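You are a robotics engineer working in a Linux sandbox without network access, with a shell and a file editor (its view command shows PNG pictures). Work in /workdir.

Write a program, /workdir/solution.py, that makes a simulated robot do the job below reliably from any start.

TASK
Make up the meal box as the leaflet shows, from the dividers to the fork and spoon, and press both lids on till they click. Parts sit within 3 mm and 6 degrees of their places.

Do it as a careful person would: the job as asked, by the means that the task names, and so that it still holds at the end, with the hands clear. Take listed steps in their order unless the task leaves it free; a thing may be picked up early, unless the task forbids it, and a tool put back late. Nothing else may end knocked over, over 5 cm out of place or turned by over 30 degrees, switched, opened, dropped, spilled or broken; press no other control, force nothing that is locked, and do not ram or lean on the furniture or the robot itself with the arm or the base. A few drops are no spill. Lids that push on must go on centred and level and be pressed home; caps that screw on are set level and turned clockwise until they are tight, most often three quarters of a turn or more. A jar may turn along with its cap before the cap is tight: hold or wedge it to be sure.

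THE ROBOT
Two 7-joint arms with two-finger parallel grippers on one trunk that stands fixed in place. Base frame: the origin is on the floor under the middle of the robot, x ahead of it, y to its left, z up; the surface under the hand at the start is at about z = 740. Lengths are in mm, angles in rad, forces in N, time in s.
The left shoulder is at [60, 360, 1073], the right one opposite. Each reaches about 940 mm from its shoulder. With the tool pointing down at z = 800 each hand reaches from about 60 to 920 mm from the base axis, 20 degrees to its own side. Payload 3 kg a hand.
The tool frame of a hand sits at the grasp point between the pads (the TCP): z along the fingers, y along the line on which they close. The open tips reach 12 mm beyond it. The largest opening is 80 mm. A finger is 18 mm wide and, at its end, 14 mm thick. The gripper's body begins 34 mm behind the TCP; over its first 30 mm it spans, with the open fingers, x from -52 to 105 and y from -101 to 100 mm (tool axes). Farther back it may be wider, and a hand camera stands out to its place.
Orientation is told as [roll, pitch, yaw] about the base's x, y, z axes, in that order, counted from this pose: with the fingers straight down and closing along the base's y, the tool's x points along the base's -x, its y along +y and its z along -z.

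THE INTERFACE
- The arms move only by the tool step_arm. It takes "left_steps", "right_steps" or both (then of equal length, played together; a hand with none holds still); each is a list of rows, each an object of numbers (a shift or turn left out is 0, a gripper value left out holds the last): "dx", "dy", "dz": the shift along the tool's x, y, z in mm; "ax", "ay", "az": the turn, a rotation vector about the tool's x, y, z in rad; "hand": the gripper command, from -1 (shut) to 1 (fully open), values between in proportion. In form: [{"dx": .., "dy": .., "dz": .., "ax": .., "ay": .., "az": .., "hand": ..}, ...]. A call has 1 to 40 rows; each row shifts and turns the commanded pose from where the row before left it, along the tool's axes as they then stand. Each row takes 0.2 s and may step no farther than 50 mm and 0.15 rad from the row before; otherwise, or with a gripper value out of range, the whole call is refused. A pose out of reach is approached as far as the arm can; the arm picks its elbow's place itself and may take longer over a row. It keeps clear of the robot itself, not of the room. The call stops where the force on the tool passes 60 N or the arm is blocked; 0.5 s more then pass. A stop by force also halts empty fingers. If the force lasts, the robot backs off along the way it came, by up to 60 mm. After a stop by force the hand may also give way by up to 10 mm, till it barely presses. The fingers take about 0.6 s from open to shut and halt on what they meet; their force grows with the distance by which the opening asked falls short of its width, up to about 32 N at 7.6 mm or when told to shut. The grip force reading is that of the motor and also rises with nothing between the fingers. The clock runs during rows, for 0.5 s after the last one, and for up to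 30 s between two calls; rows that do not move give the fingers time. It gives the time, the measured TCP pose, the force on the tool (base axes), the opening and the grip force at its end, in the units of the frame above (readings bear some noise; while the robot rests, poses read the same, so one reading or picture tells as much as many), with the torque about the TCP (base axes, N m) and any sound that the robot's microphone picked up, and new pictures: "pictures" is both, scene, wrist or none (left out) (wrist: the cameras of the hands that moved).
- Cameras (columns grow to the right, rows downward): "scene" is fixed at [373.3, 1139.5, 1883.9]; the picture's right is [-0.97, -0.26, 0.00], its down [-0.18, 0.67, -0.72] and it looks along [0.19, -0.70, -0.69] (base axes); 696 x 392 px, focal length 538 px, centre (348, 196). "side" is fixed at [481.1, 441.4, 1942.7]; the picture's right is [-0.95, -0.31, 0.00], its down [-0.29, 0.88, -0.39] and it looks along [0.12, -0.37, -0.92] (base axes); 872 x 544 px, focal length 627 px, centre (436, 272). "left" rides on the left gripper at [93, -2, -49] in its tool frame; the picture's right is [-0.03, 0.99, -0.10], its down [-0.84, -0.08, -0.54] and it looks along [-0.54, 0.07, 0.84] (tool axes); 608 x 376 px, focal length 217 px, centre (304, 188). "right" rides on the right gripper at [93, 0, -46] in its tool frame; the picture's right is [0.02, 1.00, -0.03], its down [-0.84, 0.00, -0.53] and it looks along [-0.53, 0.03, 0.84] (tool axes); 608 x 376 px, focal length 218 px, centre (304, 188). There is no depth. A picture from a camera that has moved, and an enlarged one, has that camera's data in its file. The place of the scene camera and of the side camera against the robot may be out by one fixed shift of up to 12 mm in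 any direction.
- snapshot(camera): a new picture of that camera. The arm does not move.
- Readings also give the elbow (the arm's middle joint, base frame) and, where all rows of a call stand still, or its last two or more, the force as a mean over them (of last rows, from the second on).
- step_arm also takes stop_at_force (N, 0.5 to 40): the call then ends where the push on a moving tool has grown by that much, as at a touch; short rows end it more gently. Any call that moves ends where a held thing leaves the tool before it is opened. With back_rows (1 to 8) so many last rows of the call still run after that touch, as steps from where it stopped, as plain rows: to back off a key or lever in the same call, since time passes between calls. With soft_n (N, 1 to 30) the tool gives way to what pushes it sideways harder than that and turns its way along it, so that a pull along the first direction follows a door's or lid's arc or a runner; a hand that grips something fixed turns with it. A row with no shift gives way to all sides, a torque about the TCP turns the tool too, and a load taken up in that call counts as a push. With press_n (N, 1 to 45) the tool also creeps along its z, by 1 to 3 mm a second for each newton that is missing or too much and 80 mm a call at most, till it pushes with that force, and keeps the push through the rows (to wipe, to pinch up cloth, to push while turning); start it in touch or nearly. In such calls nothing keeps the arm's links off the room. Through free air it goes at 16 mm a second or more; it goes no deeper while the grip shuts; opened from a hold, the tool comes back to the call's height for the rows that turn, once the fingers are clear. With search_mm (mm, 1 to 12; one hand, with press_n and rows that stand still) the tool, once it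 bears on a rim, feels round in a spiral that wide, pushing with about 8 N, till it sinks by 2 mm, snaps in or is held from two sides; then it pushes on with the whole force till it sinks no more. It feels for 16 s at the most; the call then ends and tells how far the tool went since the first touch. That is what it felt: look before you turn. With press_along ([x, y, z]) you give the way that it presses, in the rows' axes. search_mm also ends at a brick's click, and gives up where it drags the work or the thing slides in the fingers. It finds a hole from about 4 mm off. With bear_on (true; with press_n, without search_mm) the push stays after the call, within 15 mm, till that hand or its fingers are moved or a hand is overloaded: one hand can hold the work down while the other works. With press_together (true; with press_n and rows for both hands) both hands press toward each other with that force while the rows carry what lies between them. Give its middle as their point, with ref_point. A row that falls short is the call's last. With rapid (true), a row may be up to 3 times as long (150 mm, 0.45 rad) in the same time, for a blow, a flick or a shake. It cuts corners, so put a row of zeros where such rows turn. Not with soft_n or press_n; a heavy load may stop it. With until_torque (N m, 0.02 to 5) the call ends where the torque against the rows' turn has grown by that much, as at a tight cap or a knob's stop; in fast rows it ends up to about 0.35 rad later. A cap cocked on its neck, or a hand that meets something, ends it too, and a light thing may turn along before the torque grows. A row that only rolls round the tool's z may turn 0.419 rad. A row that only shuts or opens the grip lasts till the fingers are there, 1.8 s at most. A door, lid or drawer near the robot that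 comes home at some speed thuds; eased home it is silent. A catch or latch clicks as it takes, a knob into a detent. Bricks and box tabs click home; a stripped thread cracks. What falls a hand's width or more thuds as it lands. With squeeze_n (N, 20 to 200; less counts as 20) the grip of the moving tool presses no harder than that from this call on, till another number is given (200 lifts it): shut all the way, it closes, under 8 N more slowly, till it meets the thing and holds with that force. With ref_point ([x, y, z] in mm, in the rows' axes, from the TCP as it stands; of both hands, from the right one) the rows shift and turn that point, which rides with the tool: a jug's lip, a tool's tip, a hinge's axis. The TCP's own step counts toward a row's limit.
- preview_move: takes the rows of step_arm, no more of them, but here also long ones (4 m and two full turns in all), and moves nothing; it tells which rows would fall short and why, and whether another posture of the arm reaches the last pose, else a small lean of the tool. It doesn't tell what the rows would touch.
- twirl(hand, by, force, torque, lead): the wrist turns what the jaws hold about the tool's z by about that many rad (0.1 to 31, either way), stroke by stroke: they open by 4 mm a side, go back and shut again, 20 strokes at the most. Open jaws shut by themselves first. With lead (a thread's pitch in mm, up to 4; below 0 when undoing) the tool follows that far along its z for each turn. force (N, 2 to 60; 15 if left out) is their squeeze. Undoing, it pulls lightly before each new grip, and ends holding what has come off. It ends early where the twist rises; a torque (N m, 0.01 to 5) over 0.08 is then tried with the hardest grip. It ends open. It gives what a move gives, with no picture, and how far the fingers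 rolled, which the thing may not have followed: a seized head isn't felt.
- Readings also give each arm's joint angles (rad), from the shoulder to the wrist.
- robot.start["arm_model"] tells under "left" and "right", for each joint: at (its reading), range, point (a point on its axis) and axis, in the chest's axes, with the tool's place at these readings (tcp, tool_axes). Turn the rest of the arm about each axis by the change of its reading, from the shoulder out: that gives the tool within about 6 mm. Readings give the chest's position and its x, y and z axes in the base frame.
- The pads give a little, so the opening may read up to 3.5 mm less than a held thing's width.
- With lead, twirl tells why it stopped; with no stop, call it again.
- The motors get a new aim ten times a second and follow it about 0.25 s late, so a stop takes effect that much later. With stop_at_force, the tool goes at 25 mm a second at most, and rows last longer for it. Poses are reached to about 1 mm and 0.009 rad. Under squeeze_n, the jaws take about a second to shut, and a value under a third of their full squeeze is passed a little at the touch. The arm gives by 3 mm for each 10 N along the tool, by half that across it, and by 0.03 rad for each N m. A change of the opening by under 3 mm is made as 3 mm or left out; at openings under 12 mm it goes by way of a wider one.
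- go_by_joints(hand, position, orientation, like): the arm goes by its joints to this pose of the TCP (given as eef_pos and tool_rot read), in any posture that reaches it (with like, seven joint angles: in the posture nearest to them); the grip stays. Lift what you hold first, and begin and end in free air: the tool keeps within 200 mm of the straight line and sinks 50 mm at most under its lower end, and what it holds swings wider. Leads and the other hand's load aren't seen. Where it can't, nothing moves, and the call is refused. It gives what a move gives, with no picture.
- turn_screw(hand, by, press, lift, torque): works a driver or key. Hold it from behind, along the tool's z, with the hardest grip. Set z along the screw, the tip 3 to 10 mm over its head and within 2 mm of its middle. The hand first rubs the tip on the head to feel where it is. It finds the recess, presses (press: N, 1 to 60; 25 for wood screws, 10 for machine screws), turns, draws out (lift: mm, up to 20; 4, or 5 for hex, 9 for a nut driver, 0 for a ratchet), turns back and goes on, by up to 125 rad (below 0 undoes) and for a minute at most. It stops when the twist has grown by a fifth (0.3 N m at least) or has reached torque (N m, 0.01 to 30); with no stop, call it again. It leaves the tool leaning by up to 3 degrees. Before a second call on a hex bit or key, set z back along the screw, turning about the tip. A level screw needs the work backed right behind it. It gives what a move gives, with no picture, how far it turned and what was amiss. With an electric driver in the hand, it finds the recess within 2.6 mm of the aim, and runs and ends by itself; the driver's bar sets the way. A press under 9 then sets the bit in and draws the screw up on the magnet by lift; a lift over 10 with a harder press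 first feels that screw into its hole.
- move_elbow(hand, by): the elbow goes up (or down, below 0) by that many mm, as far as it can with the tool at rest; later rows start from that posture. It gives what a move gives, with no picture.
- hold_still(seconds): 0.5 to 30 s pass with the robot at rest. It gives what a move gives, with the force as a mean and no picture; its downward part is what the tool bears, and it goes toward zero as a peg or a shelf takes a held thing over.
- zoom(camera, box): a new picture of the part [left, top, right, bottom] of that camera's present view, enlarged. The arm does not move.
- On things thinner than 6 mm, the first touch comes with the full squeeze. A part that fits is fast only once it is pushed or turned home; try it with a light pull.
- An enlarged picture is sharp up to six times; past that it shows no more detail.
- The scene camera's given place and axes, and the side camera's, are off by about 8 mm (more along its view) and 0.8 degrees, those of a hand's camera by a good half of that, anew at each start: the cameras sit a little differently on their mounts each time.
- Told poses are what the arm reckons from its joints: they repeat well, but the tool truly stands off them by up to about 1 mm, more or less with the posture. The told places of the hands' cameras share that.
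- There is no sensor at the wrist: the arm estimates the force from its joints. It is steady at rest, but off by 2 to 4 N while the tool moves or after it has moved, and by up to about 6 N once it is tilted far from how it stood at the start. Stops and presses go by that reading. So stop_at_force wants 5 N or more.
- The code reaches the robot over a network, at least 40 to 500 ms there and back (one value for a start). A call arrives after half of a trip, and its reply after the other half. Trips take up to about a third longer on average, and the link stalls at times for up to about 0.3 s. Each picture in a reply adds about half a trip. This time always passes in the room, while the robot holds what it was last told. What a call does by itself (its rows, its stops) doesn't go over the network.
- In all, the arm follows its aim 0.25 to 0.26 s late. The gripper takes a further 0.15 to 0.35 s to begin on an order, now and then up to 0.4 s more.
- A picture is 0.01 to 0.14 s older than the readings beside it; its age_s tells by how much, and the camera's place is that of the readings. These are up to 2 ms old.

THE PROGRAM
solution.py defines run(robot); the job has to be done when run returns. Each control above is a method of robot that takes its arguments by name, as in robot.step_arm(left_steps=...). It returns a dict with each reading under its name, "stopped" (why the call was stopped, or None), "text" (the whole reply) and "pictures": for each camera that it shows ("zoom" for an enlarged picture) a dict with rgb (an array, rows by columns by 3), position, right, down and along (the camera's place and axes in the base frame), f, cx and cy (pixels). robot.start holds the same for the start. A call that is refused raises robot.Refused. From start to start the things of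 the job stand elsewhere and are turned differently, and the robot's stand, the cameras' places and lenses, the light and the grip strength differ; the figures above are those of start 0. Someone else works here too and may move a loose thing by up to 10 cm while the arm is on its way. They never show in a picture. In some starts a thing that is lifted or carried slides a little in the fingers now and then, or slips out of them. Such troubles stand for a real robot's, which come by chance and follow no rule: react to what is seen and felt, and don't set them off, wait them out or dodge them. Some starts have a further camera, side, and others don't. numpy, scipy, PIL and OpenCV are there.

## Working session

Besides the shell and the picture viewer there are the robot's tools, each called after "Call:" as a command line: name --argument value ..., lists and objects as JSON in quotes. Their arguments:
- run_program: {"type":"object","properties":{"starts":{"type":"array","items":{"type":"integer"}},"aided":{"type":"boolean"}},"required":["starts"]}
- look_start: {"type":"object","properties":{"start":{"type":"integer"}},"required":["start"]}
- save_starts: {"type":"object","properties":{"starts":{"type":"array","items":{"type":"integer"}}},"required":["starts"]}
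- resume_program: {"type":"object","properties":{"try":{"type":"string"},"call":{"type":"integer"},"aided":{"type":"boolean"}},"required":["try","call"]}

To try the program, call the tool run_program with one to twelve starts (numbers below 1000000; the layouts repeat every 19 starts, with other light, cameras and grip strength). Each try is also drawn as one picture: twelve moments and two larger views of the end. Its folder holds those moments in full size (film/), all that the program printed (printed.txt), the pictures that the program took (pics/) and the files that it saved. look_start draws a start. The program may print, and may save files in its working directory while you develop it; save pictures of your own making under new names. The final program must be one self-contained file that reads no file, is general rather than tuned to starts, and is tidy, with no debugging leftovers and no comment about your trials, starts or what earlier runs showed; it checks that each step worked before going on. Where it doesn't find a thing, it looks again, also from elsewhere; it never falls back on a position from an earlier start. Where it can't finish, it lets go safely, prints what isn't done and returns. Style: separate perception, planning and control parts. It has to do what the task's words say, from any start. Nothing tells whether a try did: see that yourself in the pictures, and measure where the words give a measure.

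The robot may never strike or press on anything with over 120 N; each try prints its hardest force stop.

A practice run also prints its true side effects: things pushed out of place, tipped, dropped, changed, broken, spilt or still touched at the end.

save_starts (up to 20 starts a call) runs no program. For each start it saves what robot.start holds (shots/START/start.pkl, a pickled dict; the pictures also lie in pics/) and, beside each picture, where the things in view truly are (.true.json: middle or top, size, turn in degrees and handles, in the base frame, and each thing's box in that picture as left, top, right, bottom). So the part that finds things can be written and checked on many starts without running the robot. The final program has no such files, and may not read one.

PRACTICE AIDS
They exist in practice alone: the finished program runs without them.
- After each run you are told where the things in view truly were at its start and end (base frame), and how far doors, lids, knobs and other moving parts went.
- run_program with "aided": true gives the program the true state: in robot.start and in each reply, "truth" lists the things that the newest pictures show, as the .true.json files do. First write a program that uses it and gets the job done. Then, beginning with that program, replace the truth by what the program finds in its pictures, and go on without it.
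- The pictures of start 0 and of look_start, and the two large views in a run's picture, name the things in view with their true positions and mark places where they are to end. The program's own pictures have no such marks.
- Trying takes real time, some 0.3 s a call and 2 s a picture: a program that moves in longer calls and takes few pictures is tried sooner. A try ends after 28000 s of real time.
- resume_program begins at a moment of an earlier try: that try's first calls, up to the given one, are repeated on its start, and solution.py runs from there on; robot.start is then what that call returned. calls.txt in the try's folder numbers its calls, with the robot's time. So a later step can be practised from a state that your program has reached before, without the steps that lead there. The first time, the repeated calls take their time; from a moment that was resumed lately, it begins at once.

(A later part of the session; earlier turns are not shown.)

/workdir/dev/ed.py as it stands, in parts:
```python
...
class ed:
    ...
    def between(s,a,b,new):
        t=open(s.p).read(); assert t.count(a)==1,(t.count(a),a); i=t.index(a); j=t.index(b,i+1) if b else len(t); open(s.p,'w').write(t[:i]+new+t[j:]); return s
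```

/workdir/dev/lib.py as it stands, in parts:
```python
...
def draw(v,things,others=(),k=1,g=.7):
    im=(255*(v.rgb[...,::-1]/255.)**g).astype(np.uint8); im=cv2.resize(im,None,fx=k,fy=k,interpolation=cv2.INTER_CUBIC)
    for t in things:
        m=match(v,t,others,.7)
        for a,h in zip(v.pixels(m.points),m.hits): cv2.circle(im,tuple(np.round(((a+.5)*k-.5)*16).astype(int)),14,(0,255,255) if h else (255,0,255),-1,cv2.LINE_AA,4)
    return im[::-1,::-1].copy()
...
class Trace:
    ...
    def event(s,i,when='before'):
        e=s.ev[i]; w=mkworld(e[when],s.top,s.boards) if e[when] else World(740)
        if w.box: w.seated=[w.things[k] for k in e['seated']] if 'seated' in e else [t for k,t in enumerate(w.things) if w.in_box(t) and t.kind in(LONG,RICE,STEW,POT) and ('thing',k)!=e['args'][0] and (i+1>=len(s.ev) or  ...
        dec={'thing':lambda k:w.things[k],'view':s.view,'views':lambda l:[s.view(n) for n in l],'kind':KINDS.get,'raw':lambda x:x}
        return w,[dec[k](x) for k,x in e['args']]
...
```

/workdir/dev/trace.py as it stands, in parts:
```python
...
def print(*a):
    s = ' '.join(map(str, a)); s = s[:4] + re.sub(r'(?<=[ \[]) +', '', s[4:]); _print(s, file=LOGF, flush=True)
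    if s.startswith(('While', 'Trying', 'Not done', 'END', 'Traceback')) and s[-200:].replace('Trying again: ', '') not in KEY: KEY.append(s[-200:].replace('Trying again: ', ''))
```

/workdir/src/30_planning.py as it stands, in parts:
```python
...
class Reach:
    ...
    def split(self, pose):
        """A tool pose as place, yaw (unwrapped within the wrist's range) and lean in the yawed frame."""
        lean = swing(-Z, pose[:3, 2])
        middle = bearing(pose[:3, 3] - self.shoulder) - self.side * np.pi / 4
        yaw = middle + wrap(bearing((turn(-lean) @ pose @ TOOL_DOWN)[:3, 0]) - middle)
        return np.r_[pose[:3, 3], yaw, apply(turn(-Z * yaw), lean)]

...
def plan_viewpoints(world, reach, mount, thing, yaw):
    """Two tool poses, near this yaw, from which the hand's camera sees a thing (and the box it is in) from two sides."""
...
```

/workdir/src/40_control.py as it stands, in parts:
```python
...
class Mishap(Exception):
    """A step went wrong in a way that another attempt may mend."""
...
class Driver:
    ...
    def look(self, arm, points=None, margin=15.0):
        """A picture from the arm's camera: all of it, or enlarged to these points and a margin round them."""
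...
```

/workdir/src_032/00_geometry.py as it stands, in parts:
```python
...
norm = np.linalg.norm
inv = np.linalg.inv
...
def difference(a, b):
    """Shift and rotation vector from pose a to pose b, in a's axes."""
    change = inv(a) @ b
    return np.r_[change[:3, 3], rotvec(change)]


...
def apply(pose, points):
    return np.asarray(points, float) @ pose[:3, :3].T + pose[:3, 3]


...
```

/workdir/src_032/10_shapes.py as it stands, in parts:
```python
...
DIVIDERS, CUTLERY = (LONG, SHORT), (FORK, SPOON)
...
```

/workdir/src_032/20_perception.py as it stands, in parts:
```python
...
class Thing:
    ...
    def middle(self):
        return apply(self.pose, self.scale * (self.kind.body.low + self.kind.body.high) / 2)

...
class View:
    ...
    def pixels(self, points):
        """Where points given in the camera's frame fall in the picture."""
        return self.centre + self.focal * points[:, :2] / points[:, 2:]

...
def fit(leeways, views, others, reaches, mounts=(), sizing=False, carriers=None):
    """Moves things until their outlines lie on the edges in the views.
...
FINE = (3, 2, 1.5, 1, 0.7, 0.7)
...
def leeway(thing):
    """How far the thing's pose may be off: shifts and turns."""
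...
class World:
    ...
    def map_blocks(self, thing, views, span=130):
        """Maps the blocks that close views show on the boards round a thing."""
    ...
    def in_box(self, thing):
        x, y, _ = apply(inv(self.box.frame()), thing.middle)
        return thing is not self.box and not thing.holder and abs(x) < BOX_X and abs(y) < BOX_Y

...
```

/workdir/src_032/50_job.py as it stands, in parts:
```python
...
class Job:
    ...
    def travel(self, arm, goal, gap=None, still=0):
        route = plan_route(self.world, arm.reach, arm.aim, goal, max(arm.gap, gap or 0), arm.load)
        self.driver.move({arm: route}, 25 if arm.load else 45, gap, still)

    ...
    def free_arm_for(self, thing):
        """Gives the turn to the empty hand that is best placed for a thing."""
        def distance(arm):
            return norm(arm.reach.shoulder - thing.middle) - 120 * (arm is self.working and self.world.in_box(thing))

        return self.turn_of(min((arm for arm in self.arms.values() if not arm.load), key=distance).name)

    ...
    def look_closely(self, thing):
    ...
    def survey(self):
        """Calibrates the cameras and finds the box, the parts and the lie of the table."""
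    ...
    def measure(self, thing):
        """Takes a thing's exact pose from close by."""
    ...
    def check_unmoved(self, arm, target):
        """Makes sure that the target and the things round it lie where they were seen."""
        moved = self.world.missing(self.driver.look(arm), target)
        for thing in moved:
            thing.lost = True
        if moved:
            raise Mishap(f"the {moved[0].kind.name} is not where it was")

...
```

View /workdir/view/a.png

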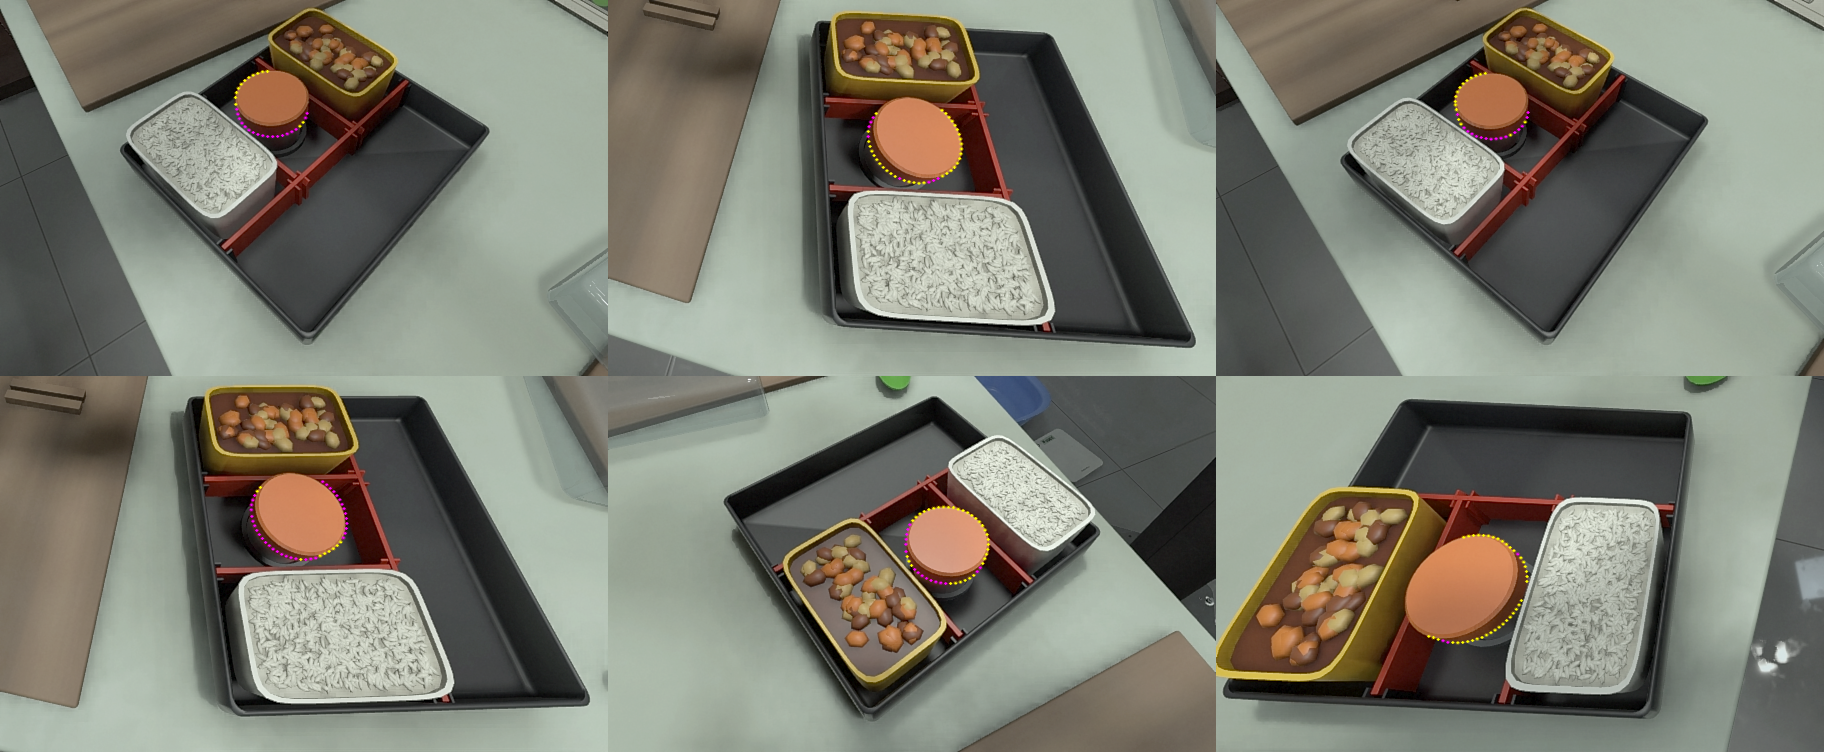

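```bash
cd /workdir && awk '/^class World/,0' src/20_perception.py
```

```text
class World:
    """The things on the table, the table's height, and maps of the table top, the boards on it and the blocks on these."""
    WINDOW = ((420, 1060), (-720, 760))
    GRAIN = 2.5

    def __init__(self, table):
        self.table = table
        self.things = []
        self.seated = []                # the parts that have been seen to sit in their places
        self.snags = []                 # where fingertips met something that was not seen
        self.box = self.scale = None
        shape = [int((high - low) / self.GRAIN) for low, high in self.WINDOW]
        self.top, self.boards, self.blocks = np.zeros((3, *shape), np.uint8)

    def find_box(self, views, feet):
        """Finds the box, and with it the table's height and the set's size; the ring tells its way round."""
        best = 0.4
        guesses = [spot(BOX, scale, views, self.WINDOW, feet, count=1) for scale in (0.94, 1.0, 1.06)]
        for (_, guess), quarter in itertools.product(sum(guesses, []), range(4)):
            box = replace(guess, pose=guess.pose @ turn(Z * quarter * np.pi / 2))
            tally = fit({box: (20, 20, 20, 1e-6, 1e-6, 0.3)}, views, [], (20, 16, 12, 9) + COARSE, sizing=True)
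            if quality(tally[box]) > best:
                best, self.box, self.things = quality(tally[box]), box, [box]
                self.table, self.scale = box.pose[2, 3], box.scale
        return self.box

    def calibrate(self, views, mounts):
        """Finds the cameras' true places on the hands, from views of the box and of the fingers."""
        fit({self.box: (20, 20, 20, 1e-6, 1e-6, 0.3)}, views, self.things, (5, 4) + FINE, mounts, sizing=True)
        self.table, self.scale = self.box.pose[2, 3], self.box.scale

    def find_leaflet(self, views):
        places = spot(LEAFLET, 1.0, views, ((950, 1350), (-600, 600)), (self.table, self.table), self.things, count=1)
        self.things += [leaflet for score, leaflet in places if score > 0.35]

    def identify(self, kind, views, window=WINDOW, apart_from=(), highest=20, least=SURE):
        """The thing of this kind that fits the views best, not counting those known; None if none fits."""
        known = [thing for thing in self.things if thing not in apart_from]
        masked = [thing for thing in known if thing is not self.box or kind.pattern.colour in ("dark", "sauce")]
        best, best_merit = None, least
        for score, thing in spot(kind, self.scale, views, window, (self.table - 1, self.table + highest), masked):
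            if score + 1 > best_merit + 0.1:
                merit = score + refine_from(thing, tilted_guesses(thing), views, known)
                if merit > best_merit:
                    best, best_merit = thing, merit
        return best

    def map_ground(self, views):
        ((x0, _), (y0, _)), shape = self.WINDOW, self.top.shape
        masks = [view.uncovered(self.things) for view in views]

        def from_above(colour, height):
            images = [colour_maps(view)[colour] for view in views]
            mean, seen = level_map(views, images, masks, (x0, y0, self.table + height), shape, self.GRAIN)
            total, weight = (cv2.GaussianBlur(layer, (0, 0), 0.8) + 0.01 * cv2.GaussianBlur(layer, (0, 0), 5)
                             for layer in (mean * seen, seen))
            return total / (weight + 1e-7)

        self.top = beyond_edge(from_above("light", 0))
        self.boards, self.snags = np.zeros(shape, np.uint8), []
        wood = cv2.morphologyEx(np.uint8(from_above("board", BOARD_Z) > 0.5) & self.top, cv2.MORPH_OPEN, np.ones((3, 3)))
        for patch in cv2.findContours(wood, cv2.RETR_EXTERNAL, cv2.CHAIN_APPROX_SIMPLE)[0]:
            if cv2.contourArea(patch) * self.GRAIN ** 2 > 10000:
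                cv2.fillConvexPoly(self.boards, cv2.convexHull(patch), 1)

    def map_blocks(self, thing, views, span=130):
        """Maps the blocks that close views show on the boards round a thing."""
        corner, shape = np.r_[thing.middle[:2] - span, self.table + BLOCK_Z], (2 * span, 2 * span)
        on_board = self.boards[self.cells(corner + grid(*map(range, shape), [0]))].reshape(shape)
        pictures = []
        for view in views:
            light = np.log(cv2.GaussianBlur(view.rgb.mean(2, dtype=np.float32), (0, 0), 1) + 8)
            light, seen = level_map([view], [light], [view.uncovered(self.things)], corner, shape, 1)
            pictures.append((light, seen * on_board > 0))
        too_low = self.cells(thing.skin[thing.skin[:, 2] < corner[2] - 3])
        self.blocks = np.zeros_like(self.boards)
        for corners in find_oblongs(pictures, range(12, 25)):
            block = cv2.fillConvexPoly(np.zeros_like(self.boards), np.int32(np.c_[self.cells(corner[:2] + corners)[::-1]]), 1)
            if not cv2.erode(block, np.ones((5, 5)))[too_low].any():
                self.blocks |= block

    def cells(self, points):
        """Indices into the maps for points of the base frame."""
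        return tuple(np.clip(np.round((points[..., k] - low) / self.GRAIN), 0, (high - low) // self.GRAIN - 1).astype(int)
                     for k, (low, high) in enumerate(self.WINDOW))

    def ground(self, points):
        cells = self.cells(points)
        return self.table + np.maximum(BOARD_Z * self.boards[cells], BLOCK_Z * self.blocks[cells])

    def resting_poses(self, thing):
        """How a thing would lie about where it is: on each of its faces, at each height that the ground may have."""
        heights = [FLOOR * self.scale] if self.in_box(thing) else [0, BOARD_Z]
        middle = apply(inv(thing.pose), thing.middle)
        poses = [at_height(levelled(thing.pose), self.table + height) @ face for face in thing.kind.faces for height in heights]
        return [shift(*(thing.middle - apply(pose, middle))[:2]) @ pose for pose in poses]

    def in_box(self, thing):
        x, y, _ = apply(inv(self.box.frame()), thing.middle)
        return thing is not self.box and not thing.holder and abs(x) < BOX_X and abs(y) < BOX_Y

    def move_box(self, pose, contents=None):
        """Gives the box a new pose; what is in it goes along."""
        change = pose @ inv(self.box.pose)
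        for thing in [*(filter(self.in_box, self.things) if contents is None else contents), self.box]:
            thing.pose = change @ thing.pose

    def track_box(self, views):
        """Fits the box, which slides easily, with the large parts in it; returns whether the views bear it out."""
        group = [self.box] + [part for part in self.seated if part.kind in (LONG, RICE, STEW)]
        others = [thing for thing in self.things if thing not in group]
        best, best_pose = 0.45, None
        for x, y in sorted(itertools.product((0, 8, -8), repeat=2), key=np.count_nonzero):
            change = self.box.pose @ shift(x, y) @ inv(self.box.pose)
            box, *parts = [replace(thing, pose=change @ thing.pose) for thing in group]
            tally = fit({box: leeway(box), **dict.fromkeys(parts, PLAY)}, views, others + [box] + parts, COARSE,
                        carriers=dict.fromkeys(parts, box))
            if quality(list(tally.values())) > best:
                best, best_pose = quality(list(tally.values())), box.pose
            if best > 0.78:
                break
        if best_pose is not None:
            self.move_box(best_pose)
        return best_pose is not None

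    def refind(self, thing, views, window=WINDOW, least=SURE):
        """Looks for a thing anew in a window; returns whether it was found."""
        if thing is self.box:
            return self.refind_box(views, window)
        lost = [other for other in self.things if other.lost]
        found = self.identify(thing.kind, views, window, lost, highest=50, least=least)
        if found:
            thing.pose = found.pose
        return bool(found)

    def refind_box(self, views, window):
        """Looks for the box anew, by its own look or by that of a part in it."""
        before, contents = self.box.pose, list(filter(self.in_box, self.things))
        guesses = [[guess.pose @ turn(Z * quarter * np.pi / 2) for quarter in range(4)]
                   for _, guess in spot(BOX, self.scale, views, window, (self.table, self.table), count=1)]
        for part in (part for part in contents if part.kind in (LONG, RICE, STEW)):
            found = self.identify(part.kind, views, window, contents + [self.box])
            if found:
                guesses.append([found.pose @ turn(Z * angle) @ inv(part.pose) @ before for angle in (0, np.pi)])
        for turns in guesses:
            self.move_box(at_height(levelled(max(turns, key=lambda pose: pose[:3, 0] @ before[:3, 0])), self.table), contents)
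            if self.track_box(views):
                return True
        self.move_box(before, contents)
        return False

    def measure(self, thing, views):
        """Fits a lying thing to close views; returns whether each of them bears it out."""
        if thing is self.box:
            return self.track_box(views)
        before = thing.pose
        guesses = tilted_guesses(thing) + [before @ shift(y=y) for y in (5, -5)] + self.resting_poses(thing)
        merit = refine_from(thing, guesses, views, self.things, enough=0.8)
        if thing.kind in CUTLERY:
            over = about(thing.middle, turn(thing.pose[:3, 0] * np.pi)) @ thing.pose
            merit = refine_from(thing, [thing.pose, over], views, self.things, enough=1)
        if thing.kind in (LONG, SHORT, LID):
            merit = refine_lengthwise(thing, views, self.things)
        tally = refine(thing, views, self.things, FINE[-2:])
        if not views or merit < 0.4 or min(map(quality, tally)) < 0.25:
            thing.pose = before
            return False
        return True

    def measure_load(self, thing, views):
        """Fits a held thing, which may have slid in the fingers; returns whether the views bear it out."""
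        before = thing.pose
        slides = sorted(grid((0, 8, -8), (0, 0.15, -0.15, 0.35, -0.35), (0, 6, 12, 18)), key=np.count_nonzero)
        guesses = [shift(x, 0, z) @ turn(Y * pitch) @ before for x, pitch, z in slides]
        fits = [(refine_from(thing, poses, views, self.things, 0.85, reaches), thing.pose)
                for poses, reaches in (([before], FINE), (guesses, COARSE))]
        merit, thing.pose = max(fits, key=lambda each: each[0])
        if thing.kind.folds:
            merit = refine_lengthwise(thing, views, self.things)
        if merit < 0.3:
            thing.pose = before
            return False
        return True

    def match_up(self, thing, base, views):
        """Fits a held thing together with what it is to go on; returns the latter's pose as the holder reckons it."""
        group = [self.box] + [part for part in self.seated if part.kind in (LONG, RICE, STEW) or part is base]
        box, *parts = trials = [replace(member) for member in group]
        others = [other for other in self.things if other not in group] + trials
        leeways = {thing: leeway(thing), box: (3, 3, 0.7, 1e-6, 1e-6, 0.05), **dict.fromkeys(parts, PLAY)}
        fit(leeways, views, others, (4,) + FINE, carriers=dict.fromkeys(parts, box))
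        return trials[group.index(base)].pose

    def clings(self, thing, view):
        """Whether a thin thing that has just been let go has gone aside with one of the fingers."""
        tool, way = view.tools[view.hand], (view.gaps[view.hand] - WALL) / 2
        trial, others = replace(thing), [other for other in self.things if other is not thing]
        guesses = [shift(*tool[:3, 1] * aside) @ thing.pose for aside in (0, way, -way)]
        merit = refine_from(trial, guesses, [view], others, enough=1, reaches=FINE[1:])
        return merit > 0.3 and abs(difference(tool, trial.pose @ inv(thing.pose) @ tool)[1]) > way / 2

    def missing(self, view, target):
        """The loose things round a target, itself included, that the view should show and does not."""
        gone = []
        for thing in self.things:
            loose = thing.kind.outlines and not thing.holder and not self.in_box(thing)
            if loose and norm(thing.middle - target.middle) < 130 + thing.radius:
                trial, others = replace(thing), [other for other in self.things if other is not thing]
                tally = refine(trial, [view], others, FINE[1:] if thing is target else COARSE)
                if tally[0, 1] > 20 and quality(tally) < (0.34 if thing is target else 0.2):
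                    gone.append(thing)
        return gone
```

```bash
cd /workdir && awk '/^def colour_maps/,/^def level_map/' src/20_perception.py | head -50; awk '/^def match\(/,/^def fit/' src/20_perception.py; grep -n "^CAP" -A6 src/10_shapes.py; grep -h "measure pot lid" runs/03[12]*/trace.txt | sed 's/.*| pot l://' | tr '\n' ' '
```

```text
def colour_maps(view):
    """How much each pixel has each colour, judged against the table as the picture shows it."""
    logs = np.log(cv2.GaussianBlur(view.rgb.astype(np.float32), (0, 0), 0.6) + 8)
    sample = logs[::4, ::4].reshape(-1, 3)
    sample = sample[sample[:, 2] >= np.percentile(sample[:, 2], 60)]
    logs -= np.median(sample, axis=0)
    light, u, v = logs.mean(2), logs[..., 0] - logs[..., 1], logs[..., 1] - logs[..., 2]
    grey = ramp(np.abs(u + v), 0.32, 0.16)
    detail = np.abs(light - cv2.GaussianBlur(light, (0, 0), 2))
    rough = cv2.medianBlur(cv2.blur(detail, (3, 3)), 5)
    return {
        "red": ramp(u - 0.25 * np.maximum(v, 0), 0.35, 0.55) * ramp(logs[..., 0], -1.5, -1.1),
        "orange": ramp(u + v, 0.55, 0.8) * ramp(v, 0.15, 0.3) * ramp(u, 0.25, 0.38),
        "green": ramp(v - u, 0.35, 0.65) * ramp(-u, 0.05, 0.2),
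        "dark": ramp(-light, 0.4, 0.8) * ramp(u + v, 0.35, 0.2) * ramp(-u, 0.3, 0.15),
        "sauce": ramp(-light, 0.8, 1.4) * ramp(-logs[..., 0], 0.7, 1.1),
        "rice": grey * ramp(light, -0.6, -0.3) * (ramp(light, -0.1, 0.3) + ramp(rough, 0.012, 0.035)) / 2,
        "stew": ramp(u + v, 0.2, 0.4) * ramp(u, -0.1, 0.05) * ramp(rough, 0.025, 0.06),
        "print": ramp(-light, -0.1, 0.8),
        "light": np.clip(light, -1.5, 0.3),
        "board": ramp(u + v, 0.12, 0.25),
    }


def level_map(views, images, masks, corner, shape, grain):
def match(view, thing, others, reach, drift=np.zeros(3)):
    """Looks for the thing's edges up to reach mm from where they should be."""
    to_camera = shift(*drift) @ inv(view.camera) @ thing.frame(view.tools)
    hands = [h for h in view.hands if h.holder != view.hand or FINGER is h.kind is not thing.kind]
    others = [other for other in others if other is not thing] + hands
    found = [(np.zeros((0, 3)), np.zeros((0, 2)), np.zeros(0), np.zeros(0), np.zeros(0, bool))]
    for outline in thing.kind.outlines:
        points, normals = silhouette(view, [apply(to_camera, piece) for piece in outline.pieces], outline.overlap)
        clear = unhidden(view, points, outline.tone, others)
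        if clear.sum() < 3:
            continue
        points, normals = points[clear], normals[clear]
        per_mm = view.focal / np.median(points[:, 2])
        span = int(np.clip(reach * per_mm, 2, 90))
        offsets, drop = find_edges(view, view.pixels(points), normals, outline.tone, span)
        weights = ramp(drop, 0.06, 0.26) / (1 + (offsets / (0.25 * span + 0.2)) ** 2) ** 2 / (1 + 0.4 * span) ** 2
        found.append((points, normals, offsets, weights, (drop > 0.07) & (np.abs(offsets) < max(1.0, 0.6 * per_mm))))
    return Match(*map(np.concatenate, zip(*found)))


def view_drifts(views, holder):
    """For each view, the key and expected size of its camera's shift off the reckoned place.

    Where a held thing is fitted, all is taken as its own arm reckons it, so that only the other arm is off.
    """
    return {view: (view.hand, 0.05 if view.hand == holder else 0.8) if holder else (view, 0.25) for view in views}


def fit(leeways, views, others, reaches, mounts=(), sizing=False, carriers=None):
111:CAP_R, CAP_Z = 25.6, 12.5
112-COVER_Z, HANDLE_Y, HANDLE_Z = 36.0, 6.72, 57.8
113-BOARD_Z, BLOCK_Z = 9.5, 18.5
114-
115-
116-def box_kind():
117-    arc = np.linspace(0, np.pi / 2, 4)
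98/151,87/153 91/151,89/160 93/46,91/46 96/51,79/24 83/157,94/163 68/65,93/59 89/66,91/57 99/155,100/154 89/37,93/56 91/54,76/25 90/160,99/161 95/57,93/43 95/57,95/44 84/161,94/159 94/69,98/43 93/70,95/38 99/151,99/154 93/60,87/46 98/57,89/46 67/159,44/153 92/66,96/53 84/64,98/53 100/159,100/151 96/54,96/55 91/55,96/50 76/163,67/159 93/42,92/48 98/42,96/53 61/155,84/163 88/25,99/75 96/77,89/28 100/158,99/152 98/44,78/23 95/39,83/23 100/159,93/161 87/45,95/40 91/53,91/33 95/151,97/164 100/49,92/13 86/49,96/23 87/163,94/160 93/68,95/62 96/67,95/60 98/160,100/155 94/53,94/62 83/53,93/61 78/165,83/159 83/46,98/45 88/51,91/23 81/154,79/153 75/24,88/48 86/28,90/51 92/149,78/162 92/39,94/49 94/49,93/27 91/161,97/152 72/53,82/49 68/53,86/49 76/157,72/158 70/27,92/60 64/25,97/59 100/155,99/150 93/60,85/47 93/54,94/47 57/159,81/157 42/31,81/42 22/32,84/43 67/51,90/42 57/158,58/160 83/53,74/31 80/54,62/29 
```

```bash
cd /workdir/dev && grep -n "CAP = " -B1 -A4 ../src/10_shapes.py; cat > t100.py <<'E'
from lib import *
for d in sorted(glob.glob('/workdir/runs/03[2]_*')):
    if not os.path.exists(d+'/trace.pkl'): continue
    T=Trace(d); out=[]
    for i,e in enumerate(T.ev):
        if e['name']!='measure' or e['before'][e['args'][0][1]][0]!='pot lid': continue
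        w,(th,vs)=T.event(i,'after')
        r=fit({th:leeway(th)},vs,w.things,(2,)+FINE,sizing=True)
        tr=[t for t in vs[-1].truth if t['name']=='sauce pot lid']
        out.append(f"{th.scale/w.scale:.3f} "+','.join(f"{100*h/n:.0f}" for h,n in r[th]))
    print(d[-7:],round(w.scale,3),tr and tr[0]['size'],out)
T=Trace('032_start81'); w,(th,vs)=T.event(65,'after')
ims=[]
for v in vs:
    im=draw(v,[th],w.things,k=4)[::-1,::-1]; c=(v.pixels(apply(inv(v.camera),th.middle[None]))[0]*4).astype(int); ims.append(im[c[1]-230:c[1]+230,c[0]-250:c[0]+250][::-1,::-1])
cv2.imwrite('../view/a.png',np.hstack(ims))
E
python3 t100.py
```

```text
start67 1.041 [53.0, 53.0, 13.0] ['1.001 100,93', '1.003 87,90', '1.002 87,94']
start69 0.978 [50.0, 50.0, 12.0] ['0.998 95,98', '0.997 98,77', '0.997 84,91']
start70 1.07 [55.0, 55.0, 13.0] ['0.999 87,95', '1.001 91,95', '1.001 91,95']
start72 1.009 [52.0, 52.0, 13.0] ['1.006 99,100', '1.006 100,97', '1.006 85,95']
start73 1.068 [54.0, 54.0, 13.0] ['0.995 79,84', '0.998 85,93', '0.994 88,91']
start75 0.934 [48.0, 48.0, 12.0] ['1.000 81,80', '0.998 75,85', '0.998 85,92']
start76 0.995 [51.0, 51.0, 12.0] ['1.003 91,75', '1.002 95,94', '1.001 92,89']
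start77 0.98 [50.0, 50.0, 12.0] ['1.000 91,97', '0.991 77,82', '0.991 68,82']
start79 0.998 [51.0, 51.0, 12.0] ['1.000 75,71', '0.996 61,92', '1.000 56,97']
start80 0.922 [47.0, 47.0, 12.0] ['1.001 99,100', '1.002 93,87', '0.997 93,96']
start81 1.014 [52.0, 52.0, 13.0] ['0.999 58,82', '1.000 44,83', '0.988 53,55', '0.996 64,88']
start97 1.037 [53.0, 53.0, 13.0] ['1.000 57,59', '0.997 85,72', '0.991 85,52']
```

View /workdir/view/a.png

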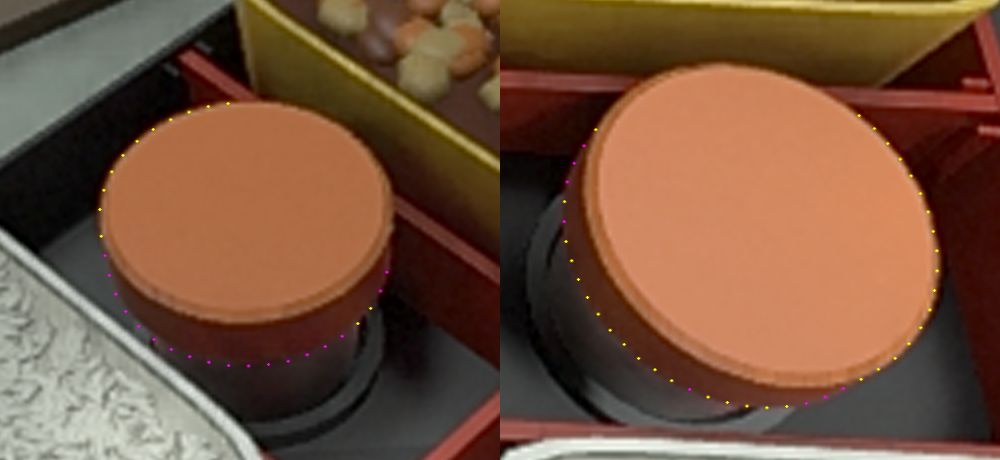

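```bash
cd /workdir/dev && grep -n "look_closely" ../src/*.py trace.py; cat > p3.py <<'E'
from ed import ed
e=ed('job')
e.between("    def look_closely(self, thing):","    def survey(self):","")
e.between("    def measure(self, thing):","    def check_unmoved(",'''    def measure(self, thing):
        """Takes the exact pose of a thing from close by, and that of the box if it lies in there."""
        world, arm = self.world, self.free_arm_for(thing)
        views = {subject: [] for subject in ([world.box, thing] if world.in_box(thing) else [thing])}
        yaw = arm.reach.split(arm.aim)[3] + self.mishaps % 3 * 0.6
        poses = plan_viewpoints(world, arm.reach, arm.mount, thing, yaw)
        for pose in sorted(poses, key=lambda pose: norm(difference(arm.aim, pose)[:3])):
            self.travel(arm, pose, gap=80, still=2)
            for subject in views:
                views[subject].append(self.driver.look(arm, subject.skin))
        for subject in views:
            if not world.measure(subject, views[subject]):
                subject.lost = True
                raise Mishap(f"the {subject.kind.name} is not where it was")
        if thing.kind in CUTLERY:
            world.map_blocks(thing, views[thing])

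''')
E
python3 p3.py; cat ed.py; sed -n 108,114p ../src/50_job.py; cat ../src/00_geometry.py ../src/10_shapes.py
```

```text
../src/50_job.py:113:    def look_closely(self, thing):
../src/50_job.py:176:        views = self.look_closely(thing)
"""tiny patch helper: ed(file)(old,new)"""
import glob
class ed:
    def __init__(s,n): s.p=(glob.glob(f'/workdir/src/*{n}*.py') or glob.glob(f'/workdir/dev/{n}.py'))[0]
    def __call__(s,a,b):
        t=open(s.p).read(); assert t.count(a)==1,(t.count(a),a); open(s.p,'w').write(t.replace(a,b)); return s
    def between(s,a,b,new):
        t=open(s.p).read(); assert t.count(a)==1,(t.count(a),a); i=t.index(a); j=t.index(b,i+1) if b else len(t); open(s.p,'w').write(t[:i]+new+t[j:]); return s
            pads = grid([0], (-gap / 2, gap / 2), [3])
            views += [self.driver.look(arm, apply(arm.tool, pads), 25) for arm in self.arms.values()]
        aligned = [align_on_fingers(arm.mount, [view for view in views if view.hand == hand]) for hand, arm in self.arms.items()]
        return views if all(aligned) else []

    def survey(self):
        """Calibrates the cameras and finds the box, the parts and the lie of the table."""
"""Makes up the meal box of the leaflet with a two-armed robot.

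Parts of this file: geometry, shapes, perception, planning, control and the job itself.
Lengths are in mm, angles in rad, forces in N; poses are 4 x 4 matrices in the base frame.
"""
import collections
import functools
import itertools
from dataclasses import dataclass, field, replace

import cv2
import numpy as np
from scipy.spatial import ConvexHull
from scipy.spatial.distance import cdist
from scipy.spatial.transform import Rotation


# ======================================================================================
# Geometry
# ======================================================================================

X, Y, Z = np.eye(3)
TOOL_DOWN = np.diag([-1.0, 1.0, -1.0, 1.0])
ROUND_ABOUT = np.arange(24) * np.pi / 12
norm = np.linalg.norm
inv = np.linalg.inv


def shift(x=0.0, y=0.0, z=0.0):
    pose = np.eye(4)
    pose[:3, 3] = x, y, z
    return pose


def turn(vector):
    pose = np.eye(4)
    pose[:3, :3] = cv2.Rodrigues(np.asarray(vector, float))[0]
    return pose


def rotvec(pose):
    return Rotation.from_matrix(pose[:3, :3]).as_rotvec()


def nudge(step):
    """The pose change for a shift (first three numbers) and a rotation vector (last three)."""
    return shift(*step[:3]) @ turn(step[3:6])


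def difference(a, b):
    """Shift and rotation vector from pose a to pose b, in a's axes."""
    change = inv(a) @ b
    return np.r_[change[:3, 3], rotvec(change)]


def slip(a, b, lever=50.0):
    """How far two poses differ; a turn counts by what it does at this lever."""
    return norm(difference(a, b) * (1, 1, 1, lever, lever, lever))


def apply(pose, points):
    return np.asarray(points, float) @ pose[:3, :3].T + pose[:3, 3]


def raised(pose, height):
    return shift(z=height) @ pose


def at_height(pose, z):
    return raised(pose, z - pose[2, 3])


def wrap(angle):
    return (angle + np.pi) % (2 * np.pi) - np.pi


def bearing(vector):
    return float(np.arctan2(vector[1], vector[0]))


def swing(a, b):
    """Rotation vector of the shortest turn that takes the unit vector a to b."""
    axis = np.cross(a, b)
    return axis / max(norm(axis), 1e-12) * np.arctan2(norm(axis), np.dot(a, b))


def tilt(pose):
    return float(np.arccos(np.clip(pose[2, 2], -1, 1)))


def grid(*axes):
    return np.stack(np.meshgrid(*axes, indexing="ij"), -1).reshape(-1, len(axes)).astype(float)


def about(point, change):
    """The same pose change, with its turn made about the given point."""
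    return shift(*point) @ change @ shift(*-np.asarray(point, float))


def levelled(pose):
    return shift(*pose[:3, 3]) @ turn(Z * bearing(pose[:3, 0]))


def ramp(value, low, high):
    return np.clip((value - low) / (high - low), 0, 1)


# ======================================================================================
# Shapes: the parts at their nominal size (origin at the middle of the foot) and the hand
# ======================================================================================

def oblong(a, b, r, z):
    """Corners of a level rectangle with half-sides a and b, rounded with radius r."""
    angle = (np.arange(4)[:, None] + np.linspace(0, 1, 4)).ravel() * np.pi / 2
    centres = np.repeat([(1, 1), (-1, 1), (-1, -1), (1, -1)], 4, axis=0) * [a - r, b - r]
    return np.c_[centres + r * np.c_[np.cos(angle), np.sin(angle)], np.full(16, z)]


def circle(r, z, y=0.0, count=32):
    angle = np.arange(count) * 2 * np.pi / count
    return np.c_[r * np.cos(angle), y + r * np.sin(angle), np.full(count, z)]


def border(a, b, z, count=6):
    """Points spread over the sides of a level rectangle."""
    t = np.linspace(-0.8, 0.8, count)
    return np.vstack([grid(a * t, (-b, b), [z]), grid((-a, a), b * t, [z])])


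def loft(x, half_width, middle, half_height, y=0.0):
    """Convex pieces of a bar along x with oval sections."""
    oval = circle(1, 0, count=8)[:, [2, 0, 1]]
    sections = [oval * [0, w, h] + [a, b, c] for a, b, c, w, h in np.broadcast(x, y, middle, half_width, half_height)]
    return [np.vstack(pair) for pair in zip(sections, sections[1:])]


class Body:
    """A rigid shape made of convex pieces, each given by its corners."""

    def __init__(self, pieces, spacing=4.0):
        self.pieces = pieces
        hulls = [ConvexHull(piece) for piece in pieces]
        planes = [np.unique(hull.equations.round(3), axis=0) for hull in hulls]
        self.planes = np.vstack(planes)
        self.first_planes = np.cumsum([0] + [len(p) for p in planes[:-1]])
        self.corners = np.vstack(pieces)
        self.low, self.high = self.corners.min(0), self.corners.max(0)
        self.skin = np.vstack([self._spread(hull, spacing) for hull in hulls])

    @staticmethod
    def _spread(hull, spacing):
        points = [hull.points]
        for a, b, c in hull.points[hull.simplices]:
            t = grid(*(np.linspace(0, 1, int(length / spacing * 1.5) + 2)
                       for length in (max(norm(b - a), norm(c - a)), norm(c - b))))
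            points.append(a + t[:, :1] * (b - a + t[:, 1:] * (c - b)))
        points = np.vstack(points)
        return points[np.unique(np.floor(points / spacing), axis=0, return_index=True)[1]]

    def _heights(self, points):
        return points @ self.planes[:, :3].T + self.planes[:, 3]

    def distance(self, points, limit):
        """How near the points come to the shape (below 0: inside it), up to a limit."""
        near = points[((points > self.low - limit) & (points < self.high + limit)).all(1)]
        if not len(near):
            return limit
        return min(limit, np.maximum.reduceat(self._heights(near), self.first_planes, axis=1).min())

    def hides(self, eye, points, margin):
        """Which of the sight lines from the eye to the points pass through the shape."""
        a, b = self._heights(eye) - margin, self._heights(points) - margin
        crossing = a / np.where(a == b, 1e-9, a - b)
        enter = np.where(a > 0, np.where(b < 0, crossing, 2.0), 0.0)
        leave = np.where((a <= 0) & (b > 0), crossing, 1.0)
        return (np.maximum.reduceat(enter, self.first_planes, axis=1)
                < np.minimum.reduceat(leave, self.first_planes, axis=1)).any(1)


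@dataclass(eq=False)
class Outline:
    """Convex pieces whose joint silhouette (or only their overlap) stands out by a tone."""
    tone: str
    pieces: list
    overlap: bool = False


@dataclass(eq=False)
class Pattern:
    """Points of a thing that show a colour and points round them that do not, for a first search."""
    colour: str
    grain: float
    on: np.ndarray
    off: np.ndarray


@dataclass(eq=False)
class Kind:
    name: str
    body: Body
    outlines: list
    pattern: Pattern = None
    folds: int = 1                      # how many times it looks the same in one turn about z; 0 if round
    faces: tuple = (np.eye(4),)         # the ways in which it can lie on a level surface
    scales: bool = True                 # whether it shares the size factor of the set
    opaque: Body = None                 # what blocks the view, if not the whole body


FLOOR = 4.2
WALL = 3.0
BOX_X, BOX_Y, BOX_Z = 98.0, 90.0, 30.0
RING_Y, RING_Z = 36.0, 9.3
DIVIDER_Z, RIB_X = 24.7, 29.5
TUB_X, TUB_Y, TUB_Z = 28.8, 46.6, 43.7
POT_R, POT_Z, POT_TAPER = 22.15, 33.85, 0.079
CAP_R, CAP_Z = 25.6, 12.5
COVER_Z, HANDLE_Y, HANDLE_Z = 36.0, 6.72, 57.8
BOARD_Z, BLOCK_Z = 9.5, 18.5


def box_kind():
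    arc = np.linspace(0, np.pi / 2, 4)
    rings = [(1.5 * (1 - np.cos(t)), BOX_Z - 1.5 * (1 - np.sin(t))) for t in arc]
    rings += [(0.77 + 2.5 * (1 - np.cos(t)), 2.5 * (1 - np.sin(t))) for t in arc]
    shell = np.vstack([oblong(BOX_X - inset, BOX_Y - inset, 5.8 - inset, z) for inset, z in rings])
    pieces = [grid((-BOX_X, BOX_X), (-BOX_Y, BOX_Y), (0, FLOOR))]
    for side in (-1, 1):
        pieces += [grid((side * BOX_X, side * (BOX_X - WALL)), (-BOX_Y, BOX_Y), (0, BOX_Z)),
                   grid((-BOX_X, BOX_X), (side * BOX_Y, side * (BOX_Y - WALL)), (0, BOX_Z))]
    outlines = [Outline("dark", [shell]), Outline("light", [circle(24.7, RING_Z, RING_Y)]),
                Outline("dark", [circle(21.25, RING_Z, RING_Y)])]
    on = np.vstack([border(80, 76, 18), border(60, 66, 18)])
    return Kind("box", Body(pieces, 8), outlines, Pattern("dark", 6, on, border(118, 114, 18)))


def divider_kind(name, half_length, ribs):
    pieces = [np.vstack([grid((-half_length, half_length), (-1.4, 1.4), (2.5, DIVIDER_Z)),
                         grid((2.2 - half_length, half_length - 2.2), (-1.4, 1.4), [0])])]
    pieces += [grid((x + 2 * side, x + 5 * side), (-5.46, 5.46), (0, 23.7)) for x in ribs for side in (-1, 1)]
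    along = np.linspace(4 - half_length, half_length - 4, 11)
    ends = np.outer((-1, 1), half_length + np.array([6, 10, 14])).ravel()
    off = np.vstack([grid(along, (-12, 12), [12]), grid(along, [0], (-8, 33)), grid(ends, [0], (6, 12, 18))])
    flat = shift(z=5.46 if ribs else 1.4) @ turn(X * np.pi / 2)
    return Kind(name, Body(pieces), [Outline("red", pieces)], Pattern("red", 2.5, grid(along, [0], (5, 12, 20)), off),
                folds=2, faces=(np.eye(4), flat))


def tub_kind(name, tone, colour):
    rim = oblong(TUB_X, TUB_Y, 11.5, TUB_Z)
    outlines = [Outline(tone, [rim]), Outline("shade", [oblong(27.15, 44.05, 10.75, TUB_Z)])]
    on = np.vstack([border(22, 39, 42), border(10, 25, 42, 4)])
    return Kind(name, Body([np.vstack([rim, oblong(26.3, 42.9, 10, 0)])]), outlines,
                Pattern(colour, 3, on, border(39, 57, 42)), folds=2)


def pot_kind():
    shell = np.vstack([circle(POT_R, POT_Z), circle(19.6, 1.7), circle(18, 0)])
    sauce = Outline("dark", [circle(21.0, POT_Z), circle(21.05, POT_Z - 3.3)], overlap=True)
    on = np.vstack([circle(15, 31, count=12), circle(7, 31, count=6)])
    return Kind("sauce pot", Body([shell]), [sauce, Outline("any", [shell])],
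                Pattern("sauce", 3, on, circle(26, 33, count=16)), folds=0)


def cap_kind():
    shell = np.vstack([circle(CAP_R, 0), circle(CAP_R, CAP_Z - 1.5), circle(CAP_R - 1.5, CAP_Z)])
    on = np.vstack([circle(21, 9, count=12), circle(10, 9, count=6)])
    return Kind("pot lid", Body([shell]), [Outline("orange", [shell])],
                Pattern("orange", 3, on, circle(32, 9, count=16)), folds=0)


def cutlery_kind(name, pieces, on, off):
    over = shift(z=12) @ turn(X * np.pi)
    mirrored = [np.vstack([points, np.multiply(points, (1, -1, 1))]) for points in (on, off)]
    return Kind(name, Body(pieces), [Outline("green", pieces)], Pattern("green", 2.5, *mirrored),
                faces=(np.eye(4), over))


def fork_kind():
    pieces = loft((-82.2, -78, -68, -45, -20, 2, 18, 25, 35, 43, 50),
                  (3.2, 6.6, 7.1, 6.4, 5, 3.8, 4, 6.7, 11.6, 12.6, 12.7),
                  (1.8, 1.7, 1.85, 4.1, 7.4, 9.5, 8.35, 5.7, 3.6, 2.2, 2.1),
                  (0.9, 2.3, 1.9, 1.9, 2.1, 2.8, 2.1, 1.55, 1.15, 1, 1))
    tines = [loft((49, 66, 82.2), (2.2, 2, 0.7), (1.4, 4.05, 10.1), (1, 1, 0.6), side * np.array([10.25, 9.45, 9.05]))
             for side in (-1, 1)]
    pieces += [np.vstack(pair) for pair in zip(*tines)]
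    on = [(-76, 2, 2), (-60, 2, 3), (-45, 1, 5), (-25, 0, 8), (-5, 0, 10), (15, 0, 9), (30, 3, 4), (38, 7, 3),
          (46, 8, 2), (46, 2, 2), (58, 3, 2), (68, 3, 4)]
    off = [(-89, 0, 2), (-70, 12, 2), (-55, 12, 4), (-40, 11, 5), (-15, 10, 8), (10, 9, 9), (22, 12, 7), (42, 17, 2),
           (52, 17, 2), (62, 16, 3), (89, 4, 9)]
    return cutlery_kind("fork", pieces, on, off)


def spoon_kind():
    pieces = loft((-79, -74, -64, -42, -18, 4, 20, 26), (3.45, 6.75, 7.15, 6.45, 5, 3.85, 4.1, 6),
                  (2.1, 1.65, 2, 4.1, 7.5, 9.8, 9.2, 7.8), (1.2, 1.9, 1.9, 1.9, 2.25, 2.25, 2.25, 1.6))
    rim = loft((26, 32, 41, 51, 62, 71, 76, 79), (6.3, 12.25, 16.35, 17.55, 15.6, 11.55, 7.5, 2.5),
               (8.4, 8.5, 8.7, 8.9, 9.15, 9.35, 9.25, 9.3), 0.7)
    belly = [circle(1, z, count=12) * (a, b, 1) + (51, 0, 0) for a, b, z in ((19, 12.1, 3.6), (8, 5, 0.4))]
    on = [(-73, 2, 2), (-60, 2, 3), (-45, 1, 5), (-25, 0, 8), (-5, 0, 10), (15, 0, 9), (33, 6, 7), (42, 13, 8),
          (51, 14, 8), (60, 12, 8), (70, 6, 8), (60, 0, 6)]
    off = [(-85, 0, 2), (-70, 12, 2), (-55, 12, 4), (-40, 11, 5), (-15, 10, 8), (10, 9, 9), (20, 11, 9), (42, 22, 8),
           (60, 21, 8), (76, 14, 8), (84, 3, 9)]
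    return cutlery_kind("spoon", pieces + [np.vstack(rim + belly)], on, off)


def lid_kind():
    handle = np.vstack([oblong(34.7 - inset, HANDLE_Y - inset, 2.5 - inset, z)
                        for inset, z in ((0, 37.2), (0, HANDLE_Z - 2.4), (2.3, HANDLE_Z))])
    cover = grid((-101.5, 101.5), (-93.5, 93.5), (0, COVER_Z))
    along = np.linspace(-29, 29, 7)
    off = np.vstack([grid(along, (-18, 18), [50]), grid((-45, 45), (-6, 0, 6), [50]), border(60, 40, 50, 3)])
    return Kind("box lid", Body([cover, handle], 6), [Outline("dark", [handle])],
                Pattern("dark", 3, grid(along, (-3, 3), (42, 53)), off), folds=2, opaque=Body([handle]))


def leaflet_kind():
    def face(x, z):
        points = grid(x, [0], z)
        return points + np.outer(points[:, 2] * 0.577 - 96.5, Y)

    wedge = np.vstack([face((-210, 210), (0, 265)), grid((-210, 210), [96.5], [0])])
    on = np.vstack([face((-120, -100, -80, 80, 100, 120), (30, 55)), face((-170, -130, -70, -30, 50), [105]),
                    face((-150, -50, 50), [193])])
    off = face((-190, -165, -35, -10, 10, 35, 165, 190), (20, 50))
    return Kind("leaflet", Body([wedge], 40), [], Pattern("print", 8, on, off), scales=False)


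BOX, POT, CAP, FORK, SPOON, LID = box_kind(), pot_kind(), cap_kind(), fork_kind(), spoon_kind(), lid_kind()
LONG = divider_kind("long divider", 94.45, (-RIB_X, RIB_X))
SHORT = divider_kind("short divider", 50.4, ())
RICE = tub_kind("rice tub", "white", "rice")
STEW = tub_kind("stew tub", "yellow", "stew")
LEAFLET = leaflet_kind()
DIVIDERS, CUTLERY = (LONG, SHORT), (FORK, SPOON)

# The hand in its tool frame; a finger has its own frame, with the pad's face at y = 0.
TIP, TIP_R, PAD_TOP, FINGER_Y, WRIST = 12.45, 4.3, -5.0, 13.8, 207.0
PAD = np.vstack([oblong(8.76, 12.0, TIP_R, y)[:, [0, 2, 1]] for y in (0, 9.44)]) + (0, 0, TIP - 12.0)
PAD[:, 2] = np.maximum(PAD[:, 2], PAD_TOP)
FINGER = Kind("finger", Body([grid((-9, 9), (0, 14.2), (-5, TIP)),
                              np.vstack([grid((-9, 9), (0, 14.2), [-5]), grid((-10.5, 10.5), (2, 25), (-23, -36))])], 2.5),
              [Outline("dark", [PAD])], scales=False)
PALM = Kind("hand", Body([np.vstack([grid((-14, 14), (-94, 94), [-33]), grid((-22, 22), (-102, 102), [-42]),
                                     grid((-32, 32), (-102, 102), [-95])]),
                          grid((-53, -25), (-16, 16), (-44, -95)), grid((80, 114), (-25, 25), (-39, -95)),
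                          grid((20, 90), (-22, 22), (-62, -100)),
                          np.vstack([circle(48, z, count=12) for z in (-95, -260)])], 7), [], scales=False)
```

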